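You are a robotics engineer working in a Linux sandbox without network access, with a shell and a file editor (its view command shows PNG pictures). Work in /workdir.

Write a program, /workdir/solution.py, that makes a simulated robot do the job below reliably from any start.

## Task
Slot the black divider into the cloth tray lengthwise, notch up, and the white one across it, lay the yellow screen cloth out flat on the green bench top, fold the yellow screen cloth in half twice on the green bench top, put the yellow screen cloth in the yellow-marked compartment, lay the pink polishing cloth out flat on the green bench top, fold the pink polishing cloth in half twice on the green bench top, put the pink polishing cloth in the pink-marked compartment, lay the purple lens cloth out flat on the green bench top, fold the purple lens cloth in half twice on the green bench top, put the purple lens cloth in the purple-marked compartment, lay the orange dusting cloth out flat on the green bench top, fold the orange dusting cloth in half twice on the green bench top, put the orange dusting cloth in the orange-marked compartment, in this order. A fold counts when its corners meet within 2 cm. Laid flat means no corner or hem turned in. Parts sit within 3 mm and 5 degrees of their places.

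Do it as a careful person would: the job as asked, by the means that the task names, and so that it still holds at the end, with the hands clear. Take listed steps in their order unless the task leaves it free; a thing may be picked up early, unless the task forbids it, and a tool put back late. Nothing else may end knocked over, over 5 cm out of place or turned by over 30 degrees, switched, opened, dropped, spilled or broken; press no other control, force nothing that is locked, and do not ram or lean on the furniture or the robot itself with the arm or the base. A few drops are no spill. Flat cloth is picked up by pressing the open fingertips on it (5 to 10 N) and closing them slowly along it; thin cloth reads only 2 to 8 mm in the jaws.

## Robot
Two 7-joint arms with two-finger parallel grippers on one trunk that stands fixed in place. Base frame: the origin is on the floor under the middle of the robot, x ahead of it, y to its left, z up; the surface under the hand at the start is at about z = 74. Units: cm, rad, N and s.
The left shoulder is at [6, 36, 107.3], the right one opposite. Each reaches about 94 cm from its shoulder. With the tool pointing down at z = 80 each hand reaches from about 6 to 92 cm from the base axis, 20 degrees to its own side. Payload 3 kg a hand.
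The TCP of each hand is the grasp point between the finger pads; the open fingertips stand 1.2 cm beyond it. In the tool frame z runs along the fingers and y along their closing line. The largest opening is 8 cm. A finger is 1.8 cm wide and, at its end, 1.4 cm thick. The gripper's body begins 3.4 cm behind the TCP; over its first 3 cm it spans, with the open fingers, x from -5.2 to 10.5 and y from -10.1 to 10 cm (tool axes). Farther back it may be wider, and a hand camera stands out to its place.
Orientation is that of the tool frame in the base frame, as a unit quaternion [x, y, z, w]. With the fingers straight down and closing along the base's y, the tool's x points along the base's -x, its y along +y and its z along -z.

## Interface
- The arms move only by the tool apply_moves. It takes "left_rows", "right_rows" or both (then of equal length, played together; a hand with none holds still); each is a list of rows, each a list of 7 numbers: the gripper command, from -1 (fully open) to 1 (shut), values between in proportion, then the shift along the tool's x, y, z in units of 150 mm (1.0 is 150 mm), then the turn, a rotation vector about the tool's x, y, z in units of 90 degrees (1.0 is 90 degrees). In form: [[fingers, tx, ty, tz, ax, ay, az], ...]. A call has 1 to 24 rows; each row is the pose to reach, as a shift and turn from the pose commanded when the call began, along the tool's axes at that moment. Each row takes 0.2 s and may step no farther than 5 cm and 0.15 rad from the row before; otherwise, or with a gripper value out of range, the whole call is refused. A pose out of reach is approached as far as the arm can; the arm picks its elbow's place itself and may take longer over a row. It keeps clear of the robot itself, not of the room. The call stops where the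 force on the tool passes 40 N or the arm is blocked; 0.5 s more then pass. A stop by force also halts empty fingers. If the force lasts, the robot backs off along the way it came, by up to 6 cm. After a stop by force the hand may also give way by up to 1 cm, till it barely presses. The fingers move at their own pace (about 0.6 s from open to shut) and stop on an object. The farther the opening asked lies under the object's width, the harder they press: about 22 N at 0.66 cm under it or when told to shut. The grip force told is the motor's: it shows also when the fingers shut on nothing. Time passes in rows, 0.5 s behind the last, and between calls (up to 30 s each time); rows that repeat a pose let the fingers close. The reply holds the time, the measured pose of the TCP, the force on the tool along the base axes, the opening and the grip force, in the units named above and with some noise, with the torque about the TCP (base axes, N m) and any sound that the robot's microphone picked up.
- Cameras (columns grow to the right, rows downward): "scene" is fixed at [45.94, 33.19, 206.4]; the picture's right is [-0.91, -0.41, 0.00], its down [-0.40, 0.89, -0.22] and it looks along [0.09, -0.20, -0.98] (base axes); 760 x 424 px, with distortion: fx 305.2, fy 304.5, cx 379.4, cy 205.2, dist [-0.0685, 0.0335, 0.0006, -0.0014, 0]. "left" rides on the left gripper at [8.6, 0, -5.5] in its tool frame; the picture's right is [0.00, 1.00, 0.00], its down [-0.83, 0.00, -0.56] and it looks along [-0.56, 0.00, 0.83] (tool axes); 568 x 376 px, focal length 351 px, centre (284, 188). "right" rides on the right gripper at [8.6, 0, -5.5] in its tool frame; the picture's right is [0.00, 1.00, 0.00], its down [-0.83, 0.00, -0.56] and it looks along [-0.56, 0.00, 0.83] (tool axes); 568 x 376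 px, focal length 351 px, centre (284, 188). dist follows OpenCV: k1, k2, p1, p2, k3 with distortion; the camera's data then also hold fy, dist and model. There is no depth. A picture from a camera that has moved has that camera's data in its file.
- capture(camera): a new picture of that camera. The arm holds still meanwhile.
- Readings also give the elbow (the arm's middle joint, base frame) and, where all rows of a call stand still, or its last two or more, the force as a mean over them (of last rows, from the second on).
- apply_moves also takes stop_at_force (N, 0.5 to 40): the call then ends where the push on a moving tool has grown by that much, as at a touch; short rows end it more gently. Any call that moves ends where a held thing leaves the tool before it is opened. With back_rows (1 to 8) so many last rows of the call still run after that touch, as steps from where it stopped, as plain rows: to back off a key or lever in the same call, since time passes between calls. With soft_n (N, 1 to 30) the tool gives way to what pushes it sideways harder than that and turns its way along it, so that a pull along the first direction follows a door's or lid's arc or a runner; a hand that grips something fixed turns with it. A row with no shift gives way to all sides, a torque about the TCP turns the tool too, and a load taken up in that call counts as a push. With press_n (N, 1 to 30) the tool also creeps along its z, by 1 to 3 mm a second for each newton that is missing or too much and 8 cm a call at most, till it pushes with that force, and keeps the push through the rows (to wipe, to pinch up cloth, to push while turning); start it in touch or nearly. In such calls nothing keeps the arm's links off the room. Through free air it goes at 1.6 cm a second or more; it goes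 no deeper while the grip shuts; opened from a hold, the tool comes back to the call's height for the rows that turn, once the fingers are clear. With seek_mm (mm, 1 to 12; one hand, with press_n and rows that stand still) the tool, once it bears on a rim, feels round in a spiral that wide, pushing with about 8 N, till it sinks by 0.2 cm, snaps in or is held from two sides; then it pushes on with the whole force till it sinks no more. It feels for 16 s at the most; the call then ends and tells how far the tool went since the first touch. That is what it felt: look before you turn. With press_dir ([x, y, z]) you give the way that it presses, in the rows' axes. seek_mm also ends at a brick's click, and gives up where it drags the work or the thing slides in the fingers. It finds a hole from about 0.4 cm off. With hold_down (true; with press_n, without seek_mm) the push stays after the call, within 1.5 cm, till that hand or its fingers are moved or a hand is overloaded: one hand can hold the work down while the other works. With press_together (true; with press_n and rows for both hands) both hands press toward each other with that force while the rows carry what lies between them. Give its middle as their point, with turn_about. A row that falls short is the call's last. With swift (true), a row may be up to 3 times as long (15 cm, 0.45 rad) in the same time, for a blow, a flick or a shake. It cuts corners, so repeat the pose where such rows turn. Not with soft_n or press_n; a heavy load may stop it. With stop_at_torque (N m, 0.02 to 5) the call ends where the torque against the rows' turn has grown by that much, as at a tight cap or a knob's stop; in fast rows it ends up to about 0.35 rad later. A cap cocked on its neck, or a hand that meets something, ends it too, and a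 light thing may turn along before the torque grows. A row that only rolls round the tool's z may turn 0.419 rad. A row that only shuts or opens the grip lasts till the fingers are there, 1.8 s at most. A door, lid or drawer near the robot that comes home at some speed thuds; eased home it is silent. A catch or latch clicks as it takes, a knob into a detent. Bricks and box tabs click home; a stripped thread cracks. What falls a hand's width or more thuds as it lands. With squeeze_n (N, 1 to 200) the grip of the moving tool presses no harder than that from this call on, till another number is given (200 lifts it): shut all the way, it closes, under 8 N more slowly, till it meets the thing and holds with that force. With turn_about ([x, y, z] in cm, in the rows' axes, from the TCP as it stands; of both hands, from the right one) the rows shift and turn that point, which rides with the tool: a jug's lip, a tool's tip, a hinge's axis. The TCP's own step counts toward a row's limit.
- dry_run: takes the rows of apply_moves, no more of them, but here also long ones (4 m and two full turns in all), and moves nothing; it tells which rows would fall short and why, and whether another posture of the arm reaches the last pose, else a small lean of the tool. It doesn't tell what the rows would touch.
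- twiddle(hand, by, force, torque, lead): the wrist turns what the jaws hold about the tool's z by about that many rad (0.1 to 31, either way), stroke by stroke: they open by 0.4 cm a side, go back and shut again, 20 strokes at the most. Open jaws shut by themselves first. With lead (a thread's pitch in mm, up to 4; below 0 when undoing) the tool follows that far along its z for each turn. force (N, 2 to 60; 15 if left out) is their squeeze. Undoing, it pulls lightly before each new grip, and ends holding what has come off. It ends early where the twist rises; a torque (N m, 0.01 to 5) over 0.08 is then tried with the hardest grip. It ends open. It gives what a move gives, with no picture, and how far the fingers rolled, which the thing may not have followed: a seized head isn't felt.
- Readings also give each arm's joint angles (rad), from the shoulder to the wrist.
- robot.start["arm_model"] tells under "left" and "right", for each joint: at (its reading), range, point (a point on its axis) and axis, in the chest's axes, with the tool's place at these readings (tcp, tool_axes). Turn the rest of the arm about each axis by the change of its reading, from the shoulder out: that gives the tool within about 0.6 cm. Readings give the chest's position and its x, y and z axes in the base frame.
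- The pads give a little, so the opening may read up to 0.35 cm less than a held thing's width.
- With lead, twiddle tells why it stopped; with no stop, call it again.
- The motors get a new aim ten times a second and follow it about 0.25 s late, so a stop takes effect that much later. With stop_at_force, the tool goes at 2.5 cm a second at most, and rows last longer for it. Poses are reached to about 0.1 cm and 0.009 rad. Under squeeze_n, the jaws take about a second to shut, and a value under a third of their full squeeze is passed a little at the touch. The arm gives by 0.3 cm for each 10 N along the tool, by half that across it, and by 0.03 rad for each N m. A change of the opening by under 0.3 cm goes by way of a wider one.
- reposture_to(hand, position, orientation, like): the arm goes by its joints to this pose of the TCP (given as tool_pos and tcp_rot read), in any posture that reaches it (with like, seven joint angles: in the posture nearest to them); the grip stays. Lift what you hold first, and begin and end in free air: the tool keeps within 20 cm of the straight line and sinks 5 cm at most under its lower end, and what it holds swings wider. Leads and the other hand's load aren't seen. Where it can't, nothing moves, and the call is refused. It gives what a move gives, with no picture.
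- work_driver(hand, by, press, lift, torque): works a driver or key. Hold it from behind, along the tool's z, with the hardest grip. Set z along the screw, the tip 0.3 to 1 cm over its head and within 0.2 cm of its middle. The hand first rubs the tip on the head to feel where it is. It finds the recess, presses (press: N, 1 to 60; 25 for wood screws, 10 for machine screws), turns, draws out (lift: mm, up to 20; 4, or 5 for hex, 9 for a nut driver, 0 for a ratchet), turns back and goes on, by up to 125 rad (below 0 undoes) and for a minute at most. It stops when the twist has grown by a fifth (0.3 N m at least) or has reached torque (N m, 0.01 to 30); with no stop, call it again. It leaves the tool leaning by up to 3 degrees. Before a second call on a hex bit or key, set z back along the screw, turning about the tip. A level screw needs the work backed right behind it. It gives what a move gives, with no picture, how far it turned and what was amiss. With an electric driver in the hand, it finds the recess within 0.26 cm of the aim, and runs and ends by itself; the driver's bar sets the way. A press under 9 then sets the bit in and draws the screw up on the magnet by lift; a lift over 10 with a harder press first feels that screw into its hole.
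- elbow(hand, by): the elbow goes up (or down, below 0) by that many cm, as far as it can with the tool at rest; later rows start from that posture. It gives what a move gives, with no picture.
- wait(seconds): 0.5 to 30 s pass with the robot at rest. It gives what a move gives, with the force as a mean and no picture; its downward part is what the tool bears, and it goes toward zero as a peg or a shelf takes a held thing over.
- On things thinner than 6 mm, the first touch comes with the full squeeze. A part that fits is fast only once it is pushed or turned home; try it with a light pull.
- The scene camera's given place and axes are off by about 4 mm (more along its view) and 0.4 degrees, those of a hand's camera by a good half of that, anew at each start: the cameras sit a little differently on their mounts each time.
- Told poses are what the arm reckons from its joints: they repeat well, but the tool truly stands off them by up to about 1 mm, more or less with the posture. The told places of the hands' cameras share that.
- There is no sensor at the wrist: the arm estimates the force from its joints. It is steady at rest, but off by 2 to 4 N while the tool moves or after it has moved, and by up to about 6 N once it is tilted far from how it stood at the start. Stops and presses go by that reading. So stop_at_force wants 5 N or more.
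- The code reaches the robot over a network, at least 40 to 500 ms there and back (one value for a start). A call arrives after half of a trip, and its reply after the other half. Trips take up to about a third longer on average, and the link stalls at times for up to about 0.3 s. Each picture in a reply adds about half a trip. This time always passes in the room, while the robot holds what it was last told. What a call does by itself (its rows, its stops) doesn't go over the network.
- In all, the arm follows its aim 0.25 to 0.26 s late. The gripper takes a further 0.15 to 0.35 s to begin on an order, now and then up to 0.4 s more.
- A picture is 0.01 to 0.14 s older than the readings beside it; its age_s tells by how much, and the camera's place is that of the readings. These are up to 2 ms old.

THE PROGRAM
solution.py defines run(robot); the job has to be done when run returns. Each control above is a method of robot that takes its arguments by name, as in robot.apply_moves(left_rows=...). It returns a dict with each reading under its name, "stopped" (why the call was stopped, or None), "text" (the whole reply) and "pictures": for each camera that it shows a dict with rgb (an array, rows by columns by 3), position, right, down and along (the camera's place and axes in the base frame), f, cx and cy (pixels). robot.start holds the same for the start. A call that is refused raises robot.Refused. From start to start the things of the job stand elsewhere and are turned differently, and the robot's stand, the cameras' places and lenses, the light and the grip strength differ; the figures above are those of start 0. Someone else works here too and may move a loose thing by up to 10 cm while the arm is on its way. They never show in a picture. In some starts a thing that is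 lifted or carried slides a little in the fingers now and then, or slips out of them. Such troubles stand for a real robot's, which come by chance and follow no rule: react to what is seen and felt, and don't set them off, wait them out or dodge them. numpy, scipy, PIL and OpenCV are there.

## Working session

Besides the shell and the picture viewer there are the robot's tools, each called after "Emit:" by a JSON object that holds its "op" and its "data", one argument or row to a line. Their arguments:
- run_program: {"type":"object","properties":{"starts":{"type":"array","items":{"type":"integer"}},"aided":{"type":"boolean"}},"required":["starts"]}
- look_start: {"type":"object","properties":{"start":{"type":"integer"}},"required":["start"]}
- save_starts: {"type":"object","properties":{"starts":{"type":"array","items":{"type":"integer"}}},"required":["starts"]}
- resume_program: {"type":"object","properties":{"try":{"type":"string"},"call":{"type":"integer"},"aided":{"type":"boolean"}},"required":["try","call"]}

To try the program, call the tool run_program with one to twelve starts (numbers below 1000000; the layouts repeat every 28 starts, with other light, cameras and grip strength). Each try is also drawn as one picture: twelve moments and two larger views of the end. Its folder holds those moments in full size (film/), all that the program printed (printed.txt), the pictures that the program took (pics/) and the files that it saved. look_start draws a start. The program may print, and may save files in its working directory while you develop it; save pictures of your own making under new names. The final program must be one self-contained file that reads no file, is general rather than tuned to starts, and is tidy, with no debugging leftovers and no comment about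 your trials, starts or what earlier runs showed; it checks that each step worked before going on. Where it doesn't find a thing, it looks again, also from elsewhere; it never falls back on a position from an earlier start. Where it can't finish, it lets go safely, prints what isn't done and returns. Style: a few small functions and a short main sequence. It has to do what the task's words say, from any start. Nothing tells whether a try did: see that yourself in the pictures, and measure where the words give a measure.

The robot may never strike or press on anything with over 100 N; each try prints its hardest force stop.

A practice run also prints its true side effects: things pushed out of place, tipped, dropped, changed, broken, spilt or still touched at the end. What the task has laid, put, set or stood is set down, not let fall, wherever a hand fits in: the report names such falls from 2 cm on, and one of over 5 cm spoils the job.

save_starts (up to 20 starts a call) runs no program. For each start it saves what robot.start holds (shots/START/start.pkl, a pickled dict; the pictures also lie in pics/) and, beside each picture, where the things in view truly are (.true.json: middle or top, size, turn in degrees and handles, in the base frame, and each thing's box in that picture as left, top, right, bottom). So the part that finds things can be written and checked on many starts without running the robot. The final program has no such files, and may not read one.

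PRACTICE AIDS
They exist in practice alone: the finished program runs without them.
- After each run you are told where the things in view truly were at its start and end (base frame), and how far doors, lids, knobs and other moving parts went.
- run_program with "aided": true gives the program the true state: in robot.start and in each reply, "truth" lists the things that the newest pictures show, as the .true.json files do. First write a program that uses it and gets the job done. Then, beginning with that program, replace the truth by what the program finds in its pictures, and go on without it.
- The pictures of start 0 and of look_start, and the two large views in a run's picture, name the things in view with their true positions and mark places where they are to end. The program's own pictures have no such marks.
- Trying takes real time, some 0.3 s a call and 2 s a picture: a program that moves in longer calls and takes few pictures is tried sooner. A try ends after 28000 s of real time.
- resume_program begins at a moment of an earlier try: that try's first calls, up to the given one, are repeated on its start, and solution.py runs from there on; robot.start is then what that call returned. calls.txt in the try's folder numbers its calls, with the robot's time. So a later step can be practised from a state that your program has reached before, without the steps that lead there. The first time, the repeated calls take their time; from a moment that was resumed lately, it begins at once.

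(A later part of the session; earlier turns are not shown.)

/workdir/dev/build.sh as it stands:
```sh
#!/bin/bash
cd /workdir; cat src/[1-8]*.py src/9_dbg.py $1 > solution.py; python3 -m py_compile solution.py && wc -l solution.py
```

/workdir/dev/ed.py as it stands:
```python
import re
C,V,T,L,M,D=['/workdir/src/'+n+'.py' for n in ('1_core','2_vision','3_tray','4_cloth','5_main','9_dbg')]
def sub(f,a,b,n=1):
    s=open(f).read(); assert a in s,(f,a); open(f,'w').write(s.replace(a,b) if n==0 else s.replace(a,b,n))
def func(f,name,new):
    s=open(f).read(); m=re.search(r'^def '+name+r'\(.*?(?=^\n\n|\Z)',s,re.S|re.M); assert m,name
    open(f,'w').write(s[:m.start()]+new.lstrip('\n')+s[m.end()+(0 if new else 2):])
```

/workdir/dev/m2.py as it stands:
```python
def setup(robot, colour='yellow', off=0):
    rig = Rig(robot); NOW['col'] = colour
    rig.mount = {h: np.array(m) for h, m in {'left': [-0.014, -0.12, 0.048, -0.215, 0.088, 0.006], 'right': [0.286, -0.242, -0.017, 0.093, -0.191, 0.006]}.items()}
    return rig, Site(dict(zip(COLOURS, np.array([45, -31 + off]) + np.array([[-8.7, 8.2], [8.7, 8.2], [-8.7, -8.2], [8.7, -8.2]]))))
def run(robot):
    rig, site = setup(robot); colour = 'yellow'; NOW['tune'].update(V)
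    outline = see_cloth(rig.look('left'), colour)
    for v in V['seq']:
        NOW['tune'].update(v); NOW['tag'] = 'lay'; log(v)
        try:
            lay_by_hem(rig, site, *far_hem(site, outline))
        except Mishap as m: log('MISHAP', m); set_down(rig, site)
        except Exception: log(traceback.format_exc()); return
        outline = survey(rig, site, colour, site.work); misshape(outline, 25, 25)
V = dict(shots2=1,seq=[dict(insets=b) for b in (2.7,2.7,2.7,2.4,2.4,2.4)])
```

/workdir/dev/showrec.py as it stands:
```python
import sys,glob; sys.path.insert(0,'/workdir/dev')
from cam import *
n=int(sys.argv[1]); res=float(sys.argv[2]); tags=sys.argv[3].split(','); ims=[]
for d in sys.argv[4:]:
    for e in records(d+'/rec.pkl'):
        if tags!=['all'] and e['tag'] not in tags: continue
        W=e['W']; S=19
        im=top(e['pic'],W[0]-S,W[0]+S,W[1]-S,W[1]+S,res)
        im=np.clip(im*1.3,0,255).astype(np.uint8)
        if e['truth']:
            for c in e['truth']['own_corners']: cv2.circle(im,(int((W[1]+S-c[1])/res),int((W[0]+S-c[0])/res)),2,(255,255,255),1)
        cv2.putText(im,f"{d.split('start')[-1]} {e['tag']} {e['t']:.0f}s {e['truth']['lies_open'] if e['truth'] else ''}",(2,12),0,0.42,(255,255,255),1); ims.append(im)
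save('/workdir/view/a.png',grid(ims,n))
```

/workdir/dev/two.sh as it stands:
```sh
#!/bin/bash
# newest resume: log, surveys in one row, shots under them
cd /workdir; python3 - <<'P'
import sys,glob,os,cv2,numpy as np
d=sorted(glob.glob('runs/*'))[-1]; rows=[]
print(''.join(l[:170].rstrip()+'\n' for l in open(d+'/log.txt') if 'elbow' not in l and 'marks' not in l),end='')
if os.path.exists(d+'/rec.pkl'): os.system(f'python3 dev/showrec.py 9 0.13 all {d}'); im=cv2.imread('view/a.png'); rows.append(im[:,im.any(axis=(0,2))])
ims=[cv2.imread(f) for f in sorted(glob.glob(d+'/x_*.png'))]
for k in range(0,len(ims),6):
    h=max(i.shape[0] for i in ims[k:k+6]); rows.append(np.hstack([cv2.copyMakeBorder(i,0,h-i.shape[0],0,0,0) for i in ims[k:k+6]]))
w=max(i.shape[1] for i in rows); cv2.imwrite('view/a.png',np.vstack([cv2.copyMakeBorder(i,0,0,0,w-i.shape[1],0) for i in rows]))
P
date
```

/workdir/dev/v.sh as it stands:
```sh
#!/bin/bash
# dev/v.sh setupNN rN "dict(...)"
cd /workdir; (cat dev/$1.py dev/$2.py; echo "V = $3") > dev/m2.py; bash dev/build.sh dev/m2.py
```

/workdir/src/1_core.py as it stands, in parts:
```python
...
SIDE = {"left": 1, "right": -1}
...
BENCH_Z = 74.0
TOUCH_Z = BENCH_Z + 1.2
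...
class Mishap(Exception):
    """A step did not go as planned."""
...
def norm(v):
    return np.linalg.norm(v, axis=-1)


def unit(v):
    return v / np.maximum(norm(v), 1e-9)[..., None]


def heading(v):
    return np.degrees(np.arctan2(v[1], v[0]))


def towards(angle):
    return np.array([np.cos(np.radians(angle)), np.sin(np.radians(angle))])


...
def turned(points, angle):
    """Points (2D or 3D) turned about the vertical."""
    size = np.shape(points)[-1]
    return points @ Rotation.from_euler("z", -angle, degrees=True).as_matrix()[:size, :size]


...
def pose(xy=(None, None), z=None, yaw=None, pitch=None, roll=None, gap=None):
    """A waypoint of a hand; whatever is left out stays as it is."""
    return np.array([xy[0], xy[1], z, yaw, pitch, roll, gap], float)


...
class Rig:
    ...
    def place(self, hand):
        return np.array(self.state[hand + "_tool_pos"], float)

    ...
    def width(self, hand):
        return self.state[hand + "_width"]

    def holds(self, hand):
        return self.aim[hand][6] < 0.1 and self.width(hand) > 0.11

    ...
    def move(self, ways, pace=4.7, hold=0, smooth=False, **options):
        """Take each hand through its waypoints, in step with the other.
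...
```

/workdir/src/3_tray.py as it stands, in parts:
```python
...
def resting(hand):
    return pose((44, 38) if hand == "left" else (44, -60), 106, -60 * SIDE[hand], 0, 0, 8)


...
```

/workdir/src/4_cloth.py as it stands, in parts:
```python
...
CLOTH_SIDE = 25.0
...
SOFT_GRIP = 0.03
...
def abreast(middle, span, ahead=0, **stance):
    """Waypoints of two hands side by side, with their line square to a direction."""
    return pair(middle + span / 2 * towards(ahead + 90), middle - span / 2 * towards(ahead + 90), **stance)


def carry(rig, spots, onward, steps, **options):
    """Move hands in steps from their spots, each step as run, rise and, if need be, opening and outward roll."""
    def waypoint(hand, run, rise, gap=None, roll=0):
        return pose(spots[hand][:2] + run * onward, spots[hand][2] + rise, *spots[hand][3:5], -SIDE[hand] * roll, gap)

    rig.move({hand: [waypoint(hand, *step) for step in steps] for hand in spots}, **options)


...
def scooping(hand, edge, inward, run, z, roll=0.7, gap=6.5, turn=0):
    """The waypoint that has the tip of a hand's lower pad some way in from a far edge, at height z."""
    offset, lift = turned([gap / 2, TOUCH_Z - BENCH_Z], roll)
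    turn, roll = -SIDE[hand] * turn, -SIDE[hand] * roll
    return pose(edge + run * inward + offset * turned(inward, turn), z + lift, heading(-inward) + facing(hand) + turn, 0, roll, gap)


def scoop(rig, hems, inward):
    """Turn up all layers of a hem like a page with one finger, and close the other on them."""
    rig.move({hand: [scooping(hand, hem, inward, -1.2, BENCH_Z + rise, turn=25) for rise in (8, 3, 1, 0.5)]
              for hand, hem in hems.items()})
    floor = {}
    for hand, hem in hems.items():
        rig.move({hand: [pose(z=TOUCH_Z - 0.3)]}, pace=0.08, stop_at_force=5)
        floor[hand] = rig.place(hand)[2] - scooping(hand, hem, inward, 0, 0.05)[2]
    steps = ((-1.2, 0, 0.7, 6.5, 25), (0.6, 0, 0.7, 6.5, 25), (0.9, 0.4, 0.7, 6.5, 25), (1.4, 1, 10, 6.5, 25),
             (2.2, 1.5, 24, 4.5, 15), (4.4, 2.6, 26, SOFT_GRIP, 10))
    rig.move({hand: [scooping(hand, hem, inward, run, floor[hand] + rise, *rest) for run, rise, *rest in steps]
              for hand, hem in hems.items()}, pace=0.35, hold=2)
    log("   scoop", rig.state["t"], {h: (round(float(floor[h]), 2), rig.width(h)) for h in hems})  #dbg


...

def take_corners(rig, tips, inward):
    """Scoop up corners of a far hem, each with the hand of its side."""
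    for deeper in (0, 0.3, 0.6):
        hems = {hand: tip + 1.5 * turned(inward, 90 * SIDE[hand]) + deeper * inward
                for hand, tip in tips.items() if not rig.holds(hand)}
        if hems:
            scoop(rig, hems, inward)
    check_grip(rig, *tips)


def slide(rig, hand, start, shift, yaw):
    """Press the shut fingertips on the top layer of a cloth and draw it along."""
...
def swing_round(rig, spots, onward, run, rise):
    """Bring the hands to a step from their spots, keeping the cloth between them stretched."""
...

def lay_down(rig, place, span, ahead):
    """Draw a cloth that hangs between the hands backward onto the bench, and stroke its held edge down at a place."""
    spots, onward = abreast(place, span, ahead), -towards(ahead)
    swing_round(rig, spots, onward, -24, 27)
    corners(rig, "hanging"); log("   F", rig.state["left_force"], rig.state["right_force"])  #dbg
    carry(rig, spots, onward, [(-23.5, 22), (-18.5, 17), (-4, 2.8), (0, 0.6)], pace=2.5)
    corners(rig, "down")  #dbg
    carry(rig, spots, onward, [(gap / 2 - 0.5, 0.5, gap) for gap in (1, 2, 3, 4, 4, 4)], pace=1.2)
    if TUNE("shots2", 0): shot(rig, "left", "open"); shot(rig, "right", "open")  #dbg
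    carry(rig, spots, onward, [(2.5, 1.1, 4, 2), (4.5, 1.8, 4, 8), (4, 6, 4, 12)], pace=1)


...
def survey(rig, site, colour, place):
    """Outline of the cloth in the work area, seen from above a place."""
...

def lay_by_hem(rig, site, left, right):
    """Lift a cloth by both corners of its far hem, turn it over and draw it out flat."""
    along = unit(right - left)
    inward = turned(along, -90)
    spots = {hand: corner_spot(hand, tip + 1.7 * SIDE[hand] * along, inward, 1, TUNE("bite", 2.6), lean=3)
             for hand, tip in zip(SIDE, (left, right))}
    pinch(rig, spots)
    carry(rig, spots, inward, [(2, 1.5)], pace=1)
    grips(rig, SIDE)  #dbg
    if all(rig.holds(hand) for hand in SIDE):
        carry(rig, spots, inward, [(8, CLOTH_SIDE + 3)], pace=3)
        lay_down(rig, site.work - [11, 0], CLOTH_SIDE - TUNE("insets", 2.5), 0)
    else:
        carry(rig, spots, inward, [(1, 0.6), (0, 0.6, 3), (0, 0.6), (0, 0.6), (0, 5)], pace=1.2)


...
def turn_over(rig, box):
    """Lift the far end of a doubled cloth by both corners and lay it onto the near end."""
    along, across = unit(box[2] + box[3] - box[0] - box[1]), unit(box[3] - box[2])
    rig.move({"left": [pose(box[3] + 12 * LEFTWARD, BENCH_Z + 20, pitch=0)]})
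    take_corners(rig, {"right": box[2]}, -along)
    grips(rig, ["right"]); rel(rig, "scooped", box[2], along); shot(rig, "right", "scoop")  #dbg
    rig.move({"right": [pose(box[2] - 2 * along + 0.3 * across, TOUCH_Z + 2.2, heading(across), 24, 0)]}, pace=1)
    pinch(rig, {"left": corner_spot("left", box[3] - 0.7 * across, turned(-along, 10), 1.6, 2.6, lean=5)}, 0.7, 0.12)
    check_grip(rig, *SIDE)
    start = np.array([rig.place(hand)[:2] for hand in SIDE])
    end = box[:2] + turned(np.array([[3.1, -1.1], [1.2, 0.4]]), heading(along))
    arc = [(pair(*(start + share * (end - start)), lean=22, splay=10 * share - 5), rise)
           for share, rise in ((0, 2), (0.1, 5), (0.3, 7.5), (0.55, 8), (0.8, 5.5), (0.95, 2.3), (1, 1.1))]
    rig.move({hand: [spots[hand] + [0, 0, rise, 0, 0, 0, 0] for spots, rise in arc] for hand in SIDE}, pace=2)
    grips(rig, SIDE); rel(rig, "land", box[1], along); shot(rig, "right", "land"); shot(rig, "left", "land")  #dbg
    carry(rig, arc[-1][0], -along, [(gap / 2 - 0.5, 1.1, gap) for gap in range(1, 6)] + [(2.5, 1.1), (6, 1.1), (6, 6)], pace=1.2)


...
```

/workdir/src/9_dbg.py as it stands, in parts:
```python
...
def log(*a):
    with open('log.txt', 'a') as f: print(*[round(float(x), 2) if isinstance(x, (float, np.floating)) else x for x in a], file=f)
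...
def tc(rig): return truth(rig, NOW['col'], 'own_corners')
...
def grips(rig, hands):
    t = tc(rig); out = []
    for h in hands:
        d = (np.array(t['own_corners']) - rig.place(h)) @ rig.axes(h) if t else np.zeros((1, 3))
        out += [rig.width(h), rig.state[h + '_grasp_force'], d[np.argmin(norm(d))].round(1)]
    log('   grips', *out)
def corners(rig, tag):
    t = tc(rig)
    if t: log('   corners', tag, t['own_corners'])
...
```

Emit:
{"op": "resume_program", "data": {
  "try": "046_start32",
  "call": 112,
  "aided": true
}}

```text
start 32: the program ran to its end; ended at 418 s after 71 calls; force stops 0; side effects: none; picture: runs/081_start32/film.png
truly, at the start (base frame, cm): black divider middle [68.6, 5.7, 76.5], turned -80.0 degrees; white divider middle [73.8, 6.6, 76.5], turned -80.0 degrees; yellow screen cloth middle [35.2, 27.4, 75.7], its own corners [[38.9, 26.5, 74.1], [34.3, 35.1, 74.1], [31.3, 21.8, 74.6], [36.6, 16.1, 74.2]], 22% lying open; green bench top top [63.0, 2.5, 74.0], turned 90.0 degrees; yellow-marked compartment top [36.3, -22.8, 74.4], turned -90.0 degrees; pink polishing cloth middle [37.8, 51.6, 75.8], its own corners [[39.9, 44.9, 74.1], [32.3, 53.0, 74.1], [33.4, 63.5, 74.1], [42.4, 48.2, 74.2]], 38% lying open; pink-marked compartment top [53.7, -22.8, 74.4], turned -90.0 degrees; purple lens cloth middle [59.2, 52.7, 75.5], its own corners [[61.9, 57.5, 74.1], [56.0, 63.1, 74.1], [49.4, 58.6, 75.8], [58.7, 49.1, 74.1]], 38% lying open; purple-marked compartment top [36.3, -39.2, 74.4], turned -90.0 degrees; orange dusting cloth middle [64.5, 19.1, 77.4], its own corners [[62.5, 12.9, 74.9], [57.1, 19.4, 74.1], [61.9, 18.4, 78.7], [74.6, 16.9, 77.0]], 23% lying open; orange-marked compartment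 top [53.7, -39.2, 74.4], turned -90.0 degrees; divider stand middle [71.2, 6.1, 75.0], turned -80.0 degrees; cloth tray middle [45.0, -31.0, 76.0], turned -90.0 degrees
truly, at the end (base frame, cm): black divider middle [68.7, 5.8, 76.5], turned -80.0 degrees; white divider middle [73.8, 6.6, 76.5], turned -80.0 degrees; yellow screen cloth middle [48.2, 6.1, 74.3], its own corners [[60.2, -6.3, 74.4], [36.6, -6.3, 74.3], [35.6, 18.7, 74.1], [59.8, 17.0, 74.9]], 93% lying open; green bench top top [63.0, 2.5, 74.0], turned 90.0 degrees; yellow-marked compartment top [36.3, -22.8, 74.4], turned -90.0 degrees; pink polishing cloth middle [37.8, 51.6, 75.8], its own corners [[39.9, 44.9, 74.1], [32.3, 53.0, 74.1], [33.4, 63.5, 74.1], [42.4, 48.2, 74.2]], 38% lying open; pink-marked compartment top [53.7, -22.8, 74.4], turned -90.0 degrees; purple lens cloth middle [59.2, 52.7, 75.5], its own corners [[61.9, 57.5, 74.1], [56.0, 63.1, 74.1], [49.4, 58.6, 75.8], [58.7, 49.1, 74.1]], 38% lying open; orange dusting cloth middle [84.3, 33.4, 76.1], its own corners [[79.6, 31.6, 74.1], [77.7, 32.6, 74.1], [78.4, 37.2, 74.2], [85.6, 31.7, 74.1]], 25% lying open; orange-marked compartment top [53.7, -39.2, 74.4], turned -90.0 degrees; cloth tray middle [45.0, -31.0, 76.0], turned -90.0 degrees; divider stand middle [71.2, 6.1, 75.0], turned -80.0 degrees
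```

```bash
cd /workdir && bash dev/two.sh | grep -v "corners down" | uniq -w 12
```

```text
{'insets': 2.7}
  hem flaw 1.4 [52.59 25.55] [61.03  2.09]
   pinch 280.7 0 [75.42, 75.31] [(2.3, 0.18), (4.9, 0.18)]
   grips 0.18 17.1 [ 1.5 -0.  -0.2] 0.18 14.8 [ 0.1 -0.1 -0.4]
   corners hanging [[61.0, -7.6, 78.9], [61.0, -4.2, 102.7], [61.0, 19.5, 102.3], [62.8, 17.1, 77.6]]
   F [-1.9, -2.7, 0.0] [-0.6, 2.2, -0.4]
 survey yellow lay t 300.4 area 608 (0.99, 75.3) [24.  24.1 25.2 25.2 34.3 35.4]
  shape [25.4  22.89 25.03 25.43] blunt 0.53 ragged 0.60
{'insets': 2.7}
  hem flaw 1.4 [60.31 17.53] [58.5  -7.58]
   pinch 311.9 0 [75.41, 75.32] [(5.4, 0.18), (4.1, 0.0)]
   grips 0.18 5.9 [0.4 0.  0.4] 0.0 8.0 [ 1.4 -0.6  2.1]
 survey yellow lay t 319.4 area 567 (0.91, 76.3) [21.7 24.  24.  24.5 33.2 33.4]
  shape [25.02 21.2  25.31 23.87] blunt 0.76 ragged 0.62
{'insets': 2.7}
  hem flaw 2.5 [59.91 17.14] [56.45 -6.82]
   pinch 332.4 0 [75.43, 75.47] [(6.7, 0.16), (3.1, 0.0)]
   grips 0.16 15.3 [1.2 0.  0.7] 0.0 8.4 [ 1.7 -2.7  2.1]
 survey yellow lay t 338.9 area 559 (0.91, 76.4) [21.2 23.6 23.6 24.5 32.8 32.9]
  shape [25.33 20.82 24.78 23.98] blunt 0.92 ragged 0.62
{'insets': 2.4}
  hem flaw 1.8 [59.16 17.63] [55.85 -6.61]
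   pinch 350.9 0 [75.42, 75.48] [(3.0, 0.26), (4.9, 0.0)]
   grips 0.26 28.4 [-0.1  0.1 -0.3] 0.0 21.6 [ 1.9 -3.   2.2]
 survey yellow lay t 356.7 area 564 (0.92, 76.2) [21.1 23.1 23.8 24.6 32.7 32.7]
  shape [25.5  21.01 24.43 24.57] blunt 1.20 ragged 0.91
{'insets': 2.4}
  hem flaw 1.6 [59.37 17.37] [55.68 -6.64]
   pinch 367.9 0 [75.41, 75.44] [(5.1, 0.26), (3.7, 0.26)]
   grips 0.26 20.7 [-0.   0.1 -0.2] 0.26 12.9 [ 1.5 -0.   0.1]
   corners hanging [[61.0, -5.5, 102.0], [59.9, -4.2, 78.9], [61.3, 19.8, 79.2], [61.1, 18.0, 102.6]]
   F [-2.5, -6.6, -2.3] [0.1, 7.2, 1.6]
 survey yellow lay t 387.1 area 586 (0.94, 75.6) [23.2 23.6 24.3 24.8 32.8 34.9]
  shape [24.37 23.4  24.96 24.32] blunt 0.85 ragged 0.65
{'insets': 2.4}
  hem flaw 0.4 [58.55 19.55] [58.04 -5.  ]
   !! 398.5 {'left': 0.3079998843140245, 'right': 0.6624359180778251}
   pinch 398.5 0 [75.4, 75.33] [(1.8, 0.21), (10.4, 0.18)]
   grips 0.21 5.7 [1.4 0.  0.6] 0.18 28.4 [ 1.8 -0.1  0.3]
   corners hanging [[61.4, -7.0, 77.6], [61.1, -5.9, 102.0], [61.0, 19.7, 101.5], [61.8, 16.1, 77.1]]
   F [-1.8, -3.6, 0.3] [-0.8, 4.5, 0.0]
 survey yellow lay t 417.8 area 578 (0.93, 75.6) [23.3 23.6 24.3 25.  32.9 35.1]
  shape [25.22 22.36 25.17 23.6 ] blunt 0.26 ragged 0.57
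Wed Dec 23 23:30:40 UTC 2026
```

View /workdir/view/a.png

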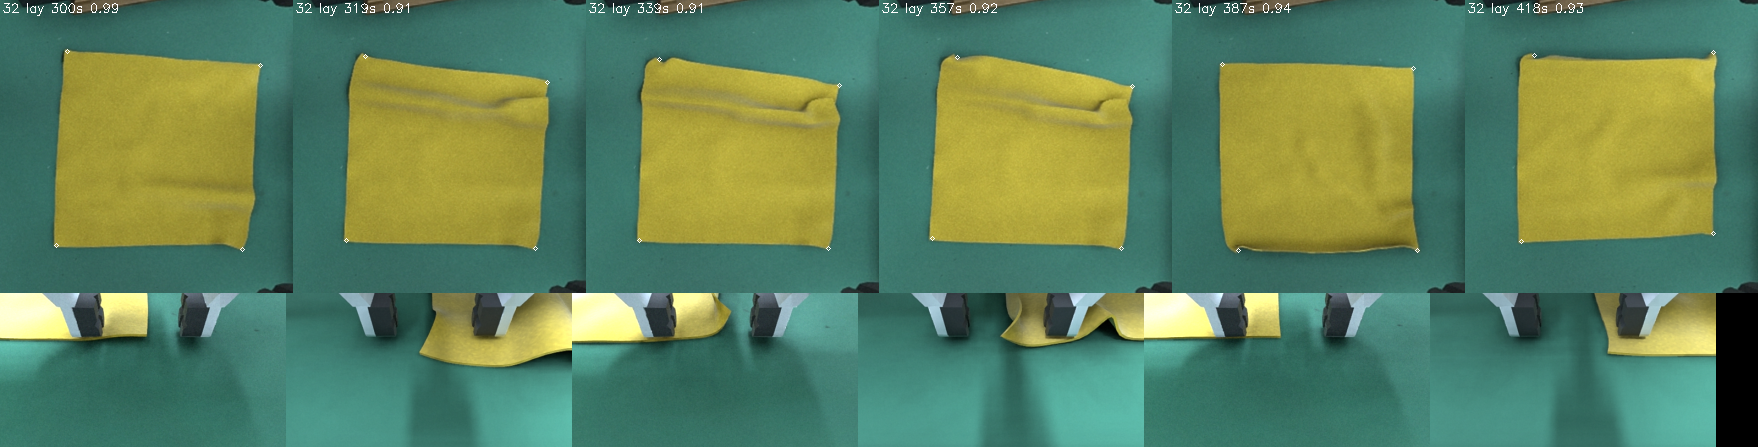

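```bash
cd /workdir && sed -n 122,128p runs/081_start32/calls.txt | cut -c1-80; cat > dev/r14.py <<'E'
def run(robot):
    rig, site = setup(robot); colour = 'yellow'
    try:
      for name in V['seq']:
        v = V[name]
        c = np.array(tc(rig)['own_corners'])[:, :2]; far = np.argsort(c[:, 0])[2:]; idx = dict(zip(('right', 'left'), far[np.argsort(c[far, 1])]))
        inw = turned(unit(c[idx['right']] - c[idx['left']]), -90)
        ins = {h: turned(inw, SIDE[h] * v.get('diag', 0)) for h in SIDE}
        hems = {h: c[idx[h]] + v.get('inset', 1.3) * turned(inw, 90 * SIDE[h]) - 0.15 * ins[h] for h in SIDE}
        def st(): 
            k = np.array(tc(rig)['own_corners']); return [[round(float((k[idx[h], :2] - c[idx[h]]) @ ins[h]), 1), round(k[idx[h], 2] - 74, 1)] for h in SIDE]
        out = [st()]; first = v['a'][0]
        rig.move({h: [scooping(h, hems[h], ins[h], first[0], BENCH_Z + r, *first[2:]) for r in (3, 1, 0.5)] for h in SIDE})
        floor = {}
        for h in SIDE:
            rig.move({h: [pose(z=TOUCH_Z - 0.3)]}, pace=0.08, stop_at_force=5); floor[h] = rig.place(h)[2] - scooping(h, hems[h], ins[h], 0, 0.05, *first[2:])[2]
        def go(steps, **k): rig.move({h: [scooping(h, hems[h], ins[h], run, floor[h] + rise, *rest) for run, rise, *rest in steps] for h in SIDE}, **k)
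        go(v['a'], pace=v.get('pace', 0.35)); out.append(st())
        go(v['b'], pace=0.35, hold=2); out.append(st())
        log(name, out, [rig.width(h) for h in SIDE], [round(float(floor[h]), 2) for h in SIDE])
        go([(2, 2, 10, SOFT_GRIP, 0), (0, 0.6, 0, SOFT_GRIP, 0), (-0.5, 0.6, 0, 2, 0), (-1, 0.6, 0, 3, 0), (-1, 0.6, 0, 3, 0), (-1, 3, 0, 3, 0)], pace=1)
      survey(rig, site, colour, site.work)
    except Exception: log(traceback.format_exc())
G = SOFT_GRIP
E
bash dev/v.sh setup32 r14 "dict(seq='ABCDEABCDE',
 A=dict(a=((-1.2,0,.7,6.5,25),(.6,0,.7,6.5,25),(.9,.4,.7,6.5,25),(1.4,1,10,6.5,25)), b=((2.2,1.5,24,4.5,15),(4.4,2.6,26,G,10))),
 B=dict(a=((-1.2,-.1,.7,6.5,25),(.6,-.1,.7,6.5,25),(1.6,.25,.7,6.5,25),(2.4,1,10,6.5,25)), b=((3.2,1.5,24,4.5,15),(5.4,2.6,26,G,10))),
 C=dict(diag=45,inset=0,a=((-1.2,-.05,2.5,6.5,0),(.6,-.05,2.5,6.5,0),(1.2,.3,2.5,6.5,0),(1.8,1,10,6.5,0)), b=((2.6,1.5,24,4.5,0),(4.8,2.6,26,G,0))),
 D=dict(diag=15,inset=0.2,a=((-1.2,-.05,2.5,6.5,0),(.6,-.05,2.5,6.5,0),(1.2,.3,2.5,6.5,0),(1.8,1,10,6.5,0)), b=((2.6,1.5,24,4.5,0),(4.8,2.6,26,G,0))),
 E=dict(pace=1.0,a=((-1.2,-.05,.7,6.5,25),(.6,-.05,.7,6.5,25),(1.4,.4,.7,6.5,25),(2.1,1,8,6.5,25)), b=((2.9,1.5,24,4.5,15),(5.1,2.6,26,G,10))))"
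```

```text
122 292.3 s apply_moves
123 292.4 s capture
124 292.5 s capture
125 295.2 s apply_moves
126 298.0 s apply_moves
127 300.4 s reposture_to
128 300.5 s capture
1244 solution.py
```

Emit:
{"op": "resume_program", "data": {
  "try": "081_start32",
  "call": 128,
  "aided": true
}}

```text
start 32: the program ran to its end; ended at 467 s after 63 calls; force stops 0; side effects: none; picture: runs/082_start32/film.png
truly, at the start (base frame, cm): black divider middle [68.6, 5.7, 76.5], turned -80.0 degrees; white divider middle [73.8, 6.6, 76.5], turned -80.0 degrees; yellow screen cloth middle [35.2, 27.4, 75.7], its own corners [[38.9, 26.5, 74.1], [34.3, 35.1, 74.1], [31.3, 21.8, 74.6], [36.6, 16.1, 74.2]], 22% lying open; green bench top top [63.0, 2.5, 74.0], turned 90.0 degrees; yellow-marked compartment top [36.3, -22.8, 74.4], turned -90.0 degrees; pink polishing cloth middle [37.8, 51.6, 75.8], its own corners [[39.9, 44.9, 74.1], [32.3, 53.0, 74.1], [33.4, 63.5, 74.1], [42.4, 48.2, 74.2]], 38% lying open; pink-marked compartment top [53.7, -22.8, 74.4], turned -90.0 degrees; purple lens cloth middle [59.2, 52.7, 75.5], its own corners [[61.9, 57.5, 74.1], [56.0, 63.1, 74.1], [49.4, 58.6, 75.8], [58.7, 49.1, 74.1]], 38% lying open; purple-marked compartment top [36.3, -39.2, 74.4], turned -90.0 degrees; orange dusting cloth middle [64.5, 19.1, 77.4], its own corners [[62.5, 12.9, 74.9], [57.1, 19.4, 74.1], [61.9, 18.4, 78.7], [74.6, 16.9, 77.0]], 23% lying open; orange-marked compartment top [53.7, -39.2, 74.4], turned -90.0 degrees; divider stand middle [71.2, 6.1, 75.0], turned -80.0 degrees; cloth tray middle [45.0, -31.0, 76.0], turned -90.0 degrees
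truly, at the end (base frame, cm): black divider middle [69.8, 7.3, 76.5], turned -90.0 degrees; white divider middle [75.0, 7.2, 76.5], turned -90.0 degrees; yellow screen cloth middle [52.4, 2.6, 74.6], its own corners [[65.6, -5.9, 75.1], [42.9, -9.5, 74.1], [40.3, 14.7, 74.1], [59.1, 13.8, 74.7]], 75% lying open; green bench top top [63.0, 2.5, 74.0], turned 90.0 degrees; yellow-marked compartment top [36.3, -22.8, 74.4], turned -90.0 degrees; pink polishing cloth middle [37.8, 51.6, 75.8], its own corners [[39.9, 44.9, 74.1], [32.3, 53.0, 74.1], [33.4, 63.5, 74.1], [42.4, 48.2, 74.2]], 38% lying open; pink-marked compartment top [53.7, -22.8, 74.4], turned -90.0 degrees; purple lens cloth middle [59.2, 52.7, 75.5], its own corners [[61.9, 57.5, 74.1], [56.0, 63.1, 74.1], [49.4, 58.6, 75.8], [58.7, 49.1, 74.1]], 38% lying open; orange dusting cloth middle [84.3, 33.4, 76.1], its own corners [[79.6, 31.6, 74.1], [77.7, 32.6, 74.1], [78.4, 37.2, 74.2], [85.6, 31.7, 74.1]], 25% lying open; orange-marked compartment top [53.7, -39.2, 74.4], turned -90.0 degrees; cloth tray middle [45.0, -31.0, 76.0], turned -90.0 degrees; divider stand middle [72.5, 7.3, 75.0], turned -90.0 degrees
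```

```bash
cd /workdir && bash dev/two.sh
```

```text
A [[[0.0, 0.7], [0.0, 0.3]], [[1.2, 1.9], [0.8, 0.5]], [[3.7, 4.4], [4.4, 1.7]]] [0.18, 0.18] [74.03, 73.9]
   !! 318.2 {'left': 0.647989304737308, 'right': 0.0660355777830591}
B [[[0.0, 0.7], [0.0, 0.1]], [[2.4, 1.4], [1.7, 1.3]], [[4.9, 3.1], [4.4, 4.3]]] [0.18, 0.23] [74.07, 73.91]
C [[[0.0, 0.8], [0.0, 3.4]], [[2.0, 1.3], [1.3, 3.5]], [[0.8, 0.7], [4.3, 0.8]]] [0.0, 0.0] [74.03, 73.94]
   !! 350.5 {'left': 0.6119246074294504, 'right': 0.1253842849584928}
D [[[0.0, 0.3], [0.0, 0.9]], [[2.1, 1.8], [1.1, 3.6]], [[4.2, 3.5], [-2.6, 1.3]]] [0.16, 0.18] [74.01, 74.11]
E [[[0.0, 0.2], [0.0, 0.6]], [[2.2, 1.5], [1.5, 1.3]], [[4.0, 3.6], [4.9, 2.3]]] [0.0, 0.23] [74.01, 73.9]
A [[[0.0, 1.3], [0.0, 0.4]], [[1.4, 1.0], [1.0, 1.2]], [[1.3, 1.0], [3.6, 3.9]]] [0.0, 0.21] [74.09, 73.93]
B [[[0.0, 1.0], [0.0, 1.8]], [[4.0, 3.3], [1.0, 2.3]], [[4.8, 3.5], [4.4, 3.9]]] [0.18, 0.23] [74.04, 73.91]
   !! 427.7 {'left': 0.6932518619870124, 'right': 0.7117024529887499}
   !! 429.5 {'left': 0.6352386922471501, 'right': 0.6412989753059007}
C [[[0.0, 1.2], [0.0, 2.1]], [[1.6, 0.8], [1.0, 2.7]], [[1.6, 1.1], [4.4, 4.3]]] [0.0, 0.26] [74.01, 73.97]
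   !! 444.8 {'left': 0.03742774393892017, 'right': 0.6489022271084395}
D [[[0.0, 0.8], [0.0, 1.8]], [[1.7, 0.8], [2.1, 2.5]], [[1.7, 0.8], [0.7, 2.1]]] [0.0, 0.0] [74.04, 73.96]
   !! 448.0 {'left': 0.033445452111043564, 'right': 0.7627295232907375}
E [[[0.0, 0.6], [0.0, 0.6]], [[2.1, 0.3], [0.0, 0.5]], [[4.5, 3.1], [0.0, 0.5]]] [0.18, 0.0] [74.08, 74.65]
   !! 461.6 {'left': 0.017639468151721065, 'right': 0.627308067802589}
 survey yellow  t 467.0 area 454 (0.75, 76.8) [18.8 20.7 23.  24.3 28.4 32.6]
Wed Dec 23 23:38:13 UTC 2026
```

View /workdir/view/a.png

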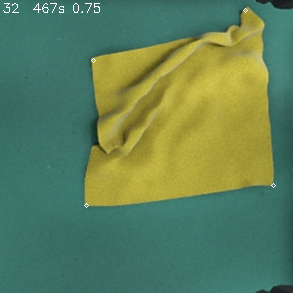

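```bash
cd /workdir && python3 - <<'P'
exec(open('dev/ed.py').read())
sub(L,'''    steps = ((-1.2, 0, 0.7, 6.5, 25), (0.6, 0, 0.7, 6.5, 25), (0.9, 0.4, 0.7, 6.5, 25), (1.4, 1, 10, 6.5, 25),
             (2.2, 1.5, 24, 4.5, 15), (4.4, 2.6, 26, SOFT_GRIP, 10))
''','''    steps = ((-1.2, -0.08, 0.7, 6.5, 25), (0.5, -0.08, 0.7, 6.5, 25), (1.4, 0.25, 0.7, 6.5, 25), (2.2, 1, 10, 6.5, 25),
             (3, 1.5, 24, 4.5, 15), (5.4, 2.5, 26, SOFT_GRIP, 10))
''')
func(L,'take_corners','''def take_corners(rig, tips, inward):
    """Scoop up corners of a far hem, each with the hand of its side; tells whether all are held."""
    for deeper in (0, 1):
        hems = {hand: tip + 1.5 * turned(inward, 90 * SIDE[hand]) + deeper * inward
                for hand, tip in tips.items() if not rig.holds(hand)}
        if hems:
            scoop(rig, hems, inward)
    grips(rig, tips)  #dbg
    return all(rig.holds(hand) for hand in tips)
''')
func(L,'lay_by_hem','''def lay_by_hem(rig, site, left, right):
    """Lift a cloth by both corners of its far hem, pull that hem taut and draw the cloth out flat."""
    middle, ahead = (left + right) / 2, heading(right - left) + 90
    inward = -towards(ahead)
    if not take_corners(rig, {"left": left, "right": right}, inward):
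        spots = abreast(middle, norm(right - left) - 3, ahead)
        return carry(rig, spots, inward, [(3, 2), (1, 0.8), (0, 0.8, 3), (0, 0.8), (0, 0.8), (0, 5)], pace=1.2)
    span = norm(rig.place("left") - rig.place("right"))
    carry(rig, abreast(middle, span, ahead), inward, [(7, 7), (9, CLOTH_SIDE + 3)], pace=3)
    carry(rig, abreast(middle, CLOTH_SIDE + 1, ahead), inward, [(9, CLOTH_SIDE + 3)], pace=0.1, stop_at_force=5)
    log("   taut", span, norm(rig.place("left") - rig.place("right")), rig.state["left_force"], rig.state["right_force"], (rig.state["stopped"] or "")[:60])  #dbg
    lay_down(rig, site.work - [CLOTH_SIDE / 2, 0], norm(rig.place("left") - rig.place("right")) - 0.3, 0)
''')
func(L,'lay_down','''def lay_down(rig, place, span, ahead):
    """Draw a cloth that hangs between the hands backward onto the bench, and let go of it at a place."""
    spots, onward = abreast(place, span, ahead), -towards(ahead)
    run = place[0] - 63
    swing_round(rig, spots, onward, run, 28)
    corners(rig, "hanging"); log("   F", rig.state["left_force"], rig.state["right_force"])  #dbg
    carry(rig, spots, onward, [(run, 24.5), (run + 4, 21), (-4, 2.8), (0, 0.6)], pace=2.5)
    carry(rig, spots, onward, [(gap / 2 - 0.5, 0.6, gap) for gap in (1, 2, 3, 4, 4, 4)] + [(2, 2, 4, 4), (2, 6, 4, 10)], pace=1.2)
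''')
sub(L,'''    take_corners(rig, {"right": box[2]}, -along)
''','''    if not take_corners(rig, {"right": box[2]}, -along):
        raise Mishap("the corner would not come up")
''')
P
bash dev/v.sh setup32 r13 "dict(seq=[{}]*6)"
```

```text
1223 solution.py
```

Emit:
{"op": "resume_program", "data": {
  "try": "046_start32",
  "call": 112,
  "aided": true
}}

```text
start 32: the program ran to its end; ended at 497 s after 75 calls; force stops 0; side effects: none; picture: runs/083_start32/film.png
truly, at the start (base frame, cm): black divider middle [68.6, 5.7, 76.5], turned -80.0 degrees; white divider middle [73.8, 6.6, 76.5], turned -80.0 degrees; yellow screen cloth middle [35.2, 27.4, 75.7], its own corners [[38.9, 26.5, 74.1], [34.3, 35.1, 74.1], [31.3, 21.8, 74.6], [36.6, 16.1, 74.2]], 22% lying open; green bench top top [63.0, 2.5, 74.0], turned 90.0 degrees; yellow-marked compartment top [36.3, -22.8, 74.4], turned -90.0 degrees; pink polishing cloth middle [37.8, 51.6, 75.8], its own corners [[39.9, 44.9, 74.1], [32.3, 53.0, 74.1], [33.4, 63.5, 74.1], [42.4, 48.2, 74.2]], 38% lying open; pink-marked compartment top [53.7, -22.8, 74.4], turned -90.0 degrees; purple lens cloth middle [59.2, 52.7, 75.5], its own corners [[61.9, 57.5, 74.1], [56.0, 63.1, 74.1], [49.4, 58.6, 75.8], [58.7, 49.1, 74.1]], 38% lying open; purple-marked compartment top [36.3, -39.2, 74.4], turned -90.0 degrees; orange dusting cloth middle [64.5, 19.1, 77.4], its own corners [[62.5, 12.9, 74.9], [57.1, 19.4, 74.1], [61.9, 18.4, 78.7], [74.6, 16.9, 77.0]], 23% lying open; orange-marked compartment top [53.7, -39.2, 74.4], turned -90.0 degrees; divider stand middle [71.2, 6.1, 75.0], turned -80.0 degrees; cloth tray middle [45.0, -31.0, 76.0], turned -90.0 degrees
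truly, at the end (base frame, cm): black divider middle [68.6, 5.7, 76.5], turned -80.0 degrees; white divider middle [73.8, 6.6, 76.5], turned -80.0 degrees; yellow screen cloth middle [45.6, 6.3, 74.2], its own corners [[32.9, -5.5, 75.6], [56.3, -5.8, 75.1], [59.1, 18.1, 74.1], [34.2, 19.4, 75.1]], 98% lying open; green bench top top [63.0, 2.5, 74.0], turned 90.0 degrees; yellow-marked compartment top [36.3, -22.8, 74.4], turned -90.0 degrees; pink polishing cloth middle [37.8, 51.6, 75.8], its own corners [[39.9, 44.9, 74.1], [32.3, 53.0, 74.1], [33.4, 63.5, 74.1], [42.4, 48.2, 74.2]], 38% lying open; pink-marked compartment top [53.7, -22.8, 74.4], turned -90.0 degrees; purple lens cloth middle [59.2, 52.7, 75.5], its own corners [[61.9, 57.5, 74.1], [56.0, 63.1, 74.1], [49.4, 58.6, 75.8], [58.7, 49.1, 74.1]], 38% lying open; orange dusting cloth middle [84.3, 33.4, 76.1], its own corners [[79.6, 31.6, 74.1], [77.7, 32.6, 74.1], [78.4, 37.2, 74.2], [85.6, 31.7, 74.1]], 25% lying open; orange-marked compartment top [53.7, -39.2, 74.4], turned -90.0 degrees; cloth tray middle [45.0, -31.0, 76.0], turned -90.0 degrees; divider stand middle [71.2, 6.1, 75.0], turned -80.0 degrees
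```

```bash
cd /workdir && bash dev/two.sh | grep -v "corners \|^{}" | uniq -w 12
```

```text
  hem flaw 1.4 [52.59 25.55] [61.03  2.09]
   scoop 283.6 {'left': (73.99, 0.23), 'right': (73.88, 0.0)}
   scoop 293.8 {'right': (73.88, 0.0)}
   grips 0.23 27.9 [0.1 0.  0.5] 0.0 21.9 [ 1.5 -4.7  0.9]
 survey yellow lay t 301.7 area 336 (0.57, 76.4) [ 8.5 14.6 22.7 23.  24.1 33.9]
  shape [35.5  18.65 11.26 19.88] blunt 4.31 ragged 2.03
  hem flaw 2.9 [54.66 25.08] [59.02  2.49]
   scoop 316.8 {'left': (73.99, 0.18), 'right': (74.0, 0.0)}
   scoop 326.7 {'right': (73.9, 0.0)}
   grips 0.18 28.0 [-0.3  0.1  0.7] 0.0 19.9 [-0.8  0.5  1.5]
 survey yellow lay t 335.1 area 318 (0.54, 76.4) [ 8.  14.  20.2 22.  23.8 33.4]
  shape [35.24 17.24 12.84 18.21] blunt 4.35 ragged 1.74
  hem flaw 5.1 [54.86 24.56] [56.67  2.27]
   scoop 350.2 {'left': (73.99, 0.16), 'right': (74.08, 0.0)}
   scoop 360.1 {'right': (73.99, 0.18)}
   grips 0.16 27.9 [-0.1  0.1  1. ] 0.18 27.7 [-1.3 -0.   1.2]
   taut 19.25 25.72 [-1.5, -4.8, -1.1] [-0.5, 5.5, 0.2]
   grips 0.16 28.1 [-0.1  0.   1. ] 0.18 27.9 [-1.4 -0.   1.3]
   F [-1.7, -2.1, -3.3] [-0.5, 3.6, 0.8]
 survey yellow lay t 390.4 area 622 (1.0, 74.8) [23.7 24.1 25.1 25.2 33.5 35.9]
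  shape [25.06 24.79 25.26 24.73] blunt 0.94 ragged 0.68
  hem flaw 1.3 [59.93 17.85] [58.56 -7.35]
   scoop 403.9 {'left': (73.98, 0.0), 'right': (73.93, 0.26)}
   scoop 413.6 {'left': (73.98, 0.0)}
   grips 0.0 20.8 [-1.7  0.1 -0.4] 0.26 28.4 [ 0.6 -0.1  1.1]
 survey yellow lay t 420.4 area 580 (0.94, 75.7) [22.9 23.7 24.2 24.6 32.3 35. ]
  shape [25.34 23.61 23.66 24.19] blunt 1.07 ragged 1.15
  hem flaw 5.5 [60.   16.29] [60.23 -6.6 ]
   scoop 435.0 {'left': (74.09, 0.0), 'right': (73.87, 0.23)}
   scoop 444.5 {'left': (74.15, 0.0)}
   grips 0.0 14.6 [3.2 5.1 1.3] 0.23 28.2 [ 0.5 -0.   0.9]
 survey yellow lay t 452.6 area 536 (0.87, 76.1) [22.  22.8 23.6 24.2 30.7 34.7]
  shape [25.41 23.31 22.68 22.02] blunt 0.71 ragged 0.82
  hem flaw 2.7 [57.97 17.18] [62.91 -5.17]
   scoop 467.4 {'left': (74.08, 0.16), 'right': (73.92, 0.23)}
   grips 0.16 27.7 [ 0.1 -0.   0.1] 0.23 28.3 [ 0.5 -0.   0.6]
   taut 19.6 25.34 [-0.8, -3.5, -1.5] [0.1, 2.9, -0.4] stopped in row 8 (left hand): the force on the tool changed
   grips 0.16 28.2 [ 0.  -0.   0.1] 0.23 28.2 [ 0.5 -0.   0.6]
   F [-1.3, -2.0, -0.2] [-0.9, 0.9, 0.5]
 survey yellow lay t 496.9 area 614 (0.98, 75.6) [23.4 24.1 24.9 25.  33.5 35.3]
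  shape [24.88 24.51 24.75 25.13] blunt 0.66 ragged 0.50
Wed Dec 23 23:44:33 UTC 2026
```

View /workdir/view/a.png

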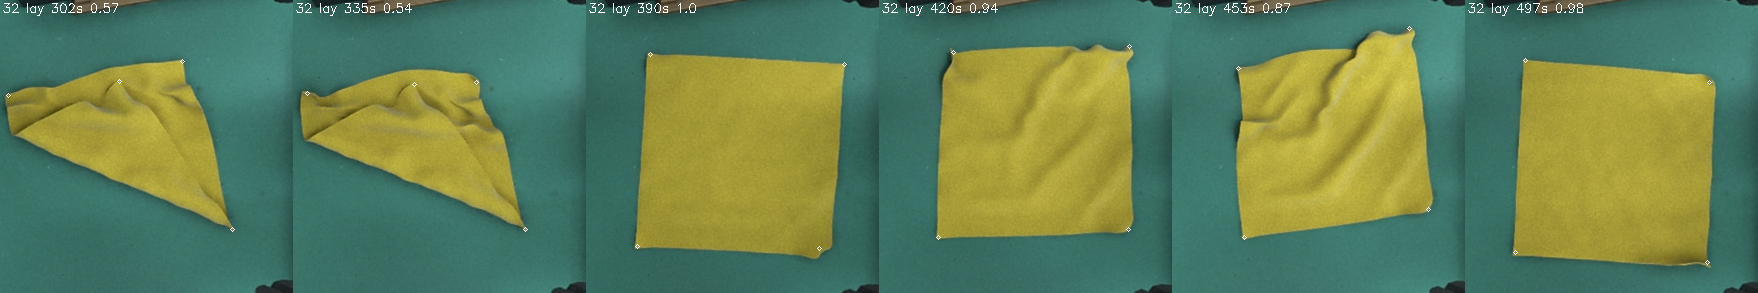

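```bash
cd /workdir && ls runs/077_start32/pics | tail -22 | head -12; python3 - <<'P'
import cv2,glob,numpy as np
a=cv2.imread(sorted(glob.glob('runs/081_start32/pics/*right.png'))[-1])[215:345,180:390]
fs=sorted(glob.glob('runs/077_start32/pics/*left.png'))[-9:]
b=cv2.imread(fs[0])[::-1,::-1][150:215,185:290]
f=lambda im,s: cv2.resize(np.clip(im*(130/im.mean()),0,255).astype(np.uint8),None,fx=s,fy=s,interpolation=cv2.INTER_CUBIC)
cv2.imwrite('view/a.png',np.hstack([f(a,3),f(b,6)]))
P
```

```text
242_right.json
242_right.png
246_left.json
246_left.png
248_left.json
248_left.png
250_left.json
250_left.png
252_left.json
252_left.png
254_left.json
254_left.png
```

View /workdir/view/a.png

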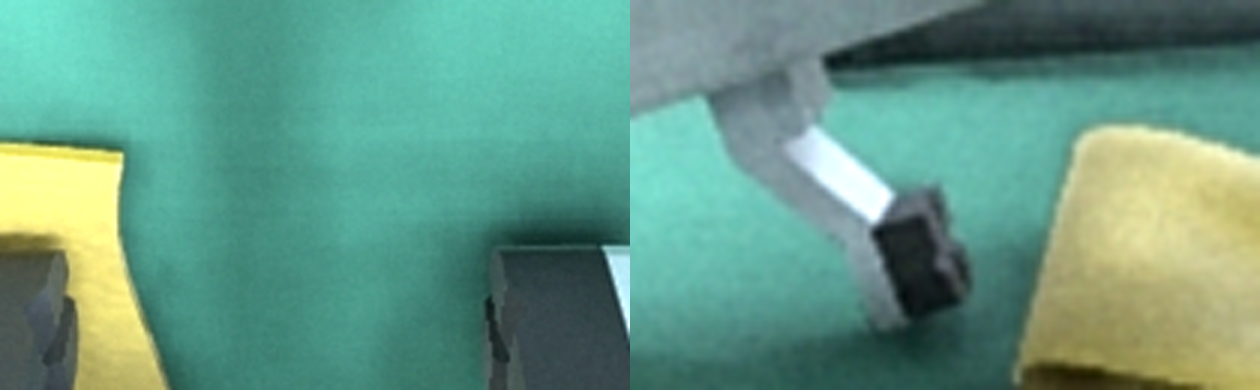

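```bash
cd /workdir && cat > dev/r15.py <<'E'
def run(robot):
    rig, site = setup(robot); colour = 'yellow'; h = 'right'
    try:
      c = np.array(tc(rig)['own_corners'])[:, :2]; far = np.argsort(c[:, 0])[2:]; i, j = far[np.argsort(c[far, 1])]; home = c[i] - [1, -0.5]
      rig.move({'left': [resting('left')]})
      for name in V['seq']:
        v = V[name]; c = np.array(tc(rig)['own_corners'])[:, :2]
        inw = turned(unit(c[i] - c[j]), -90); ins = turned(inw, -v.get('diag', 0)); hem = c[i] + v.get('inset', 1.3) * turned(inw, -90) - 0.1 * ins
        def st():
            k = np.array(tc(rig)['own_corners'])[i]; return [round(float((k[:2] - c[i]) @ ins), 1), round(float(k[2] - 74), 1)]
        def P(run, z, *rest):
            p = scooping(h, hem, ins, run, z, *rest); p[4] = v.get('lean', 0); p[:2] -= 1.2 * np.sin(np.radians(p[4])) * towards(p[3]); return p
        out = [st()]; first = v['a'][0]
        rig.move({h: [P(first[0], BENCH_Z + r, *first[2:]) for r in (3, 1.2, 0.7)]})
        rig.move({h: [pose(z=TOUCH_Z - 0.3)]}, pace=0.08, stop_at_force=5); floor = rig.place(h)[2] - P(0, 0.05, *first[2:])[2]
        with suppress(Mishap): rig.move({h: [P(run, floor + rise, *rest) for run, rise, *rest in v['a']]}, pace=v.get('pace', 0.35))
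        out.append(st()); log(name, out, round(float(floor), 2), (rig.state['stopped'] or '')[:50])
        rig.move({h: [P(v['a'][-1][0] - 2.5, floor + 1.2, 5, 6, 25), pose(z=BENCH_Z + 6)]}, pace=2)
        k = np.array(tc(rig)['own_corners'])[i, :2]; d = turned(inw, -45)
        slide(rig, h, k + 2.2 * d, home - k - 0.3 * d, 90)
      survey(rig, site, colour, site.work)
    except Exception: log(traceback.format_exc())
def S(*pts, roll=.7, turn=25): return tuple((a, b, roll, 6.5, turn) for a, b in pts)
B = ((-1.2,-.08),(.5,-.08),(1.4,.25),(2.2,1))
E
bash dev/v.sh setup32 r15 "dict(seq='base hard long hover fast square tip leanf leanb pin turn45 tiphard'.split(),
 base=dict(a=S(*B)), hard=dict(a=S((-1.2,-.45),(.5,-.45),(2,.25),(2.8,1))), long=dict(a=S((-1.2,-.08),(3,-.08),(4,.3),(5,1))),
 hover=dict(a=S((-1.2,.08),(.5,.08),(2.5,.4),(3.5,1))), fast=dict(pace=1.5,a=S((-1.2,-.08),(.3,-.08),(1.6,.25),(2.8,1))), square=dict(a=S(*B,roll=2,turn=0)),
 tip=dict(inset=0,diag=45,a=S(*B,roll=2,turn=0)), leanf=dict(lean=20,inset=1.8,a=S(*B,turn=0,roll=2)), leanb=dict(lean=-20,a=S(*B)),
 pin=dict(a=((-1,-.1,1.7,3.6,0),(.4,-.1,2,2.2,0),(.9,.35,-8,1.8,0),(1.6,1,0,1.8,0))), turn45=dict(a=S(*B,turn=45)), tiphard=dict(inset=0,diag=45,a=S((-1.2,-.45),(.5,-.45),(2,.25),(2.8,1),roll=2,turn=0)))"
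```

```text
1241 solution.py
```

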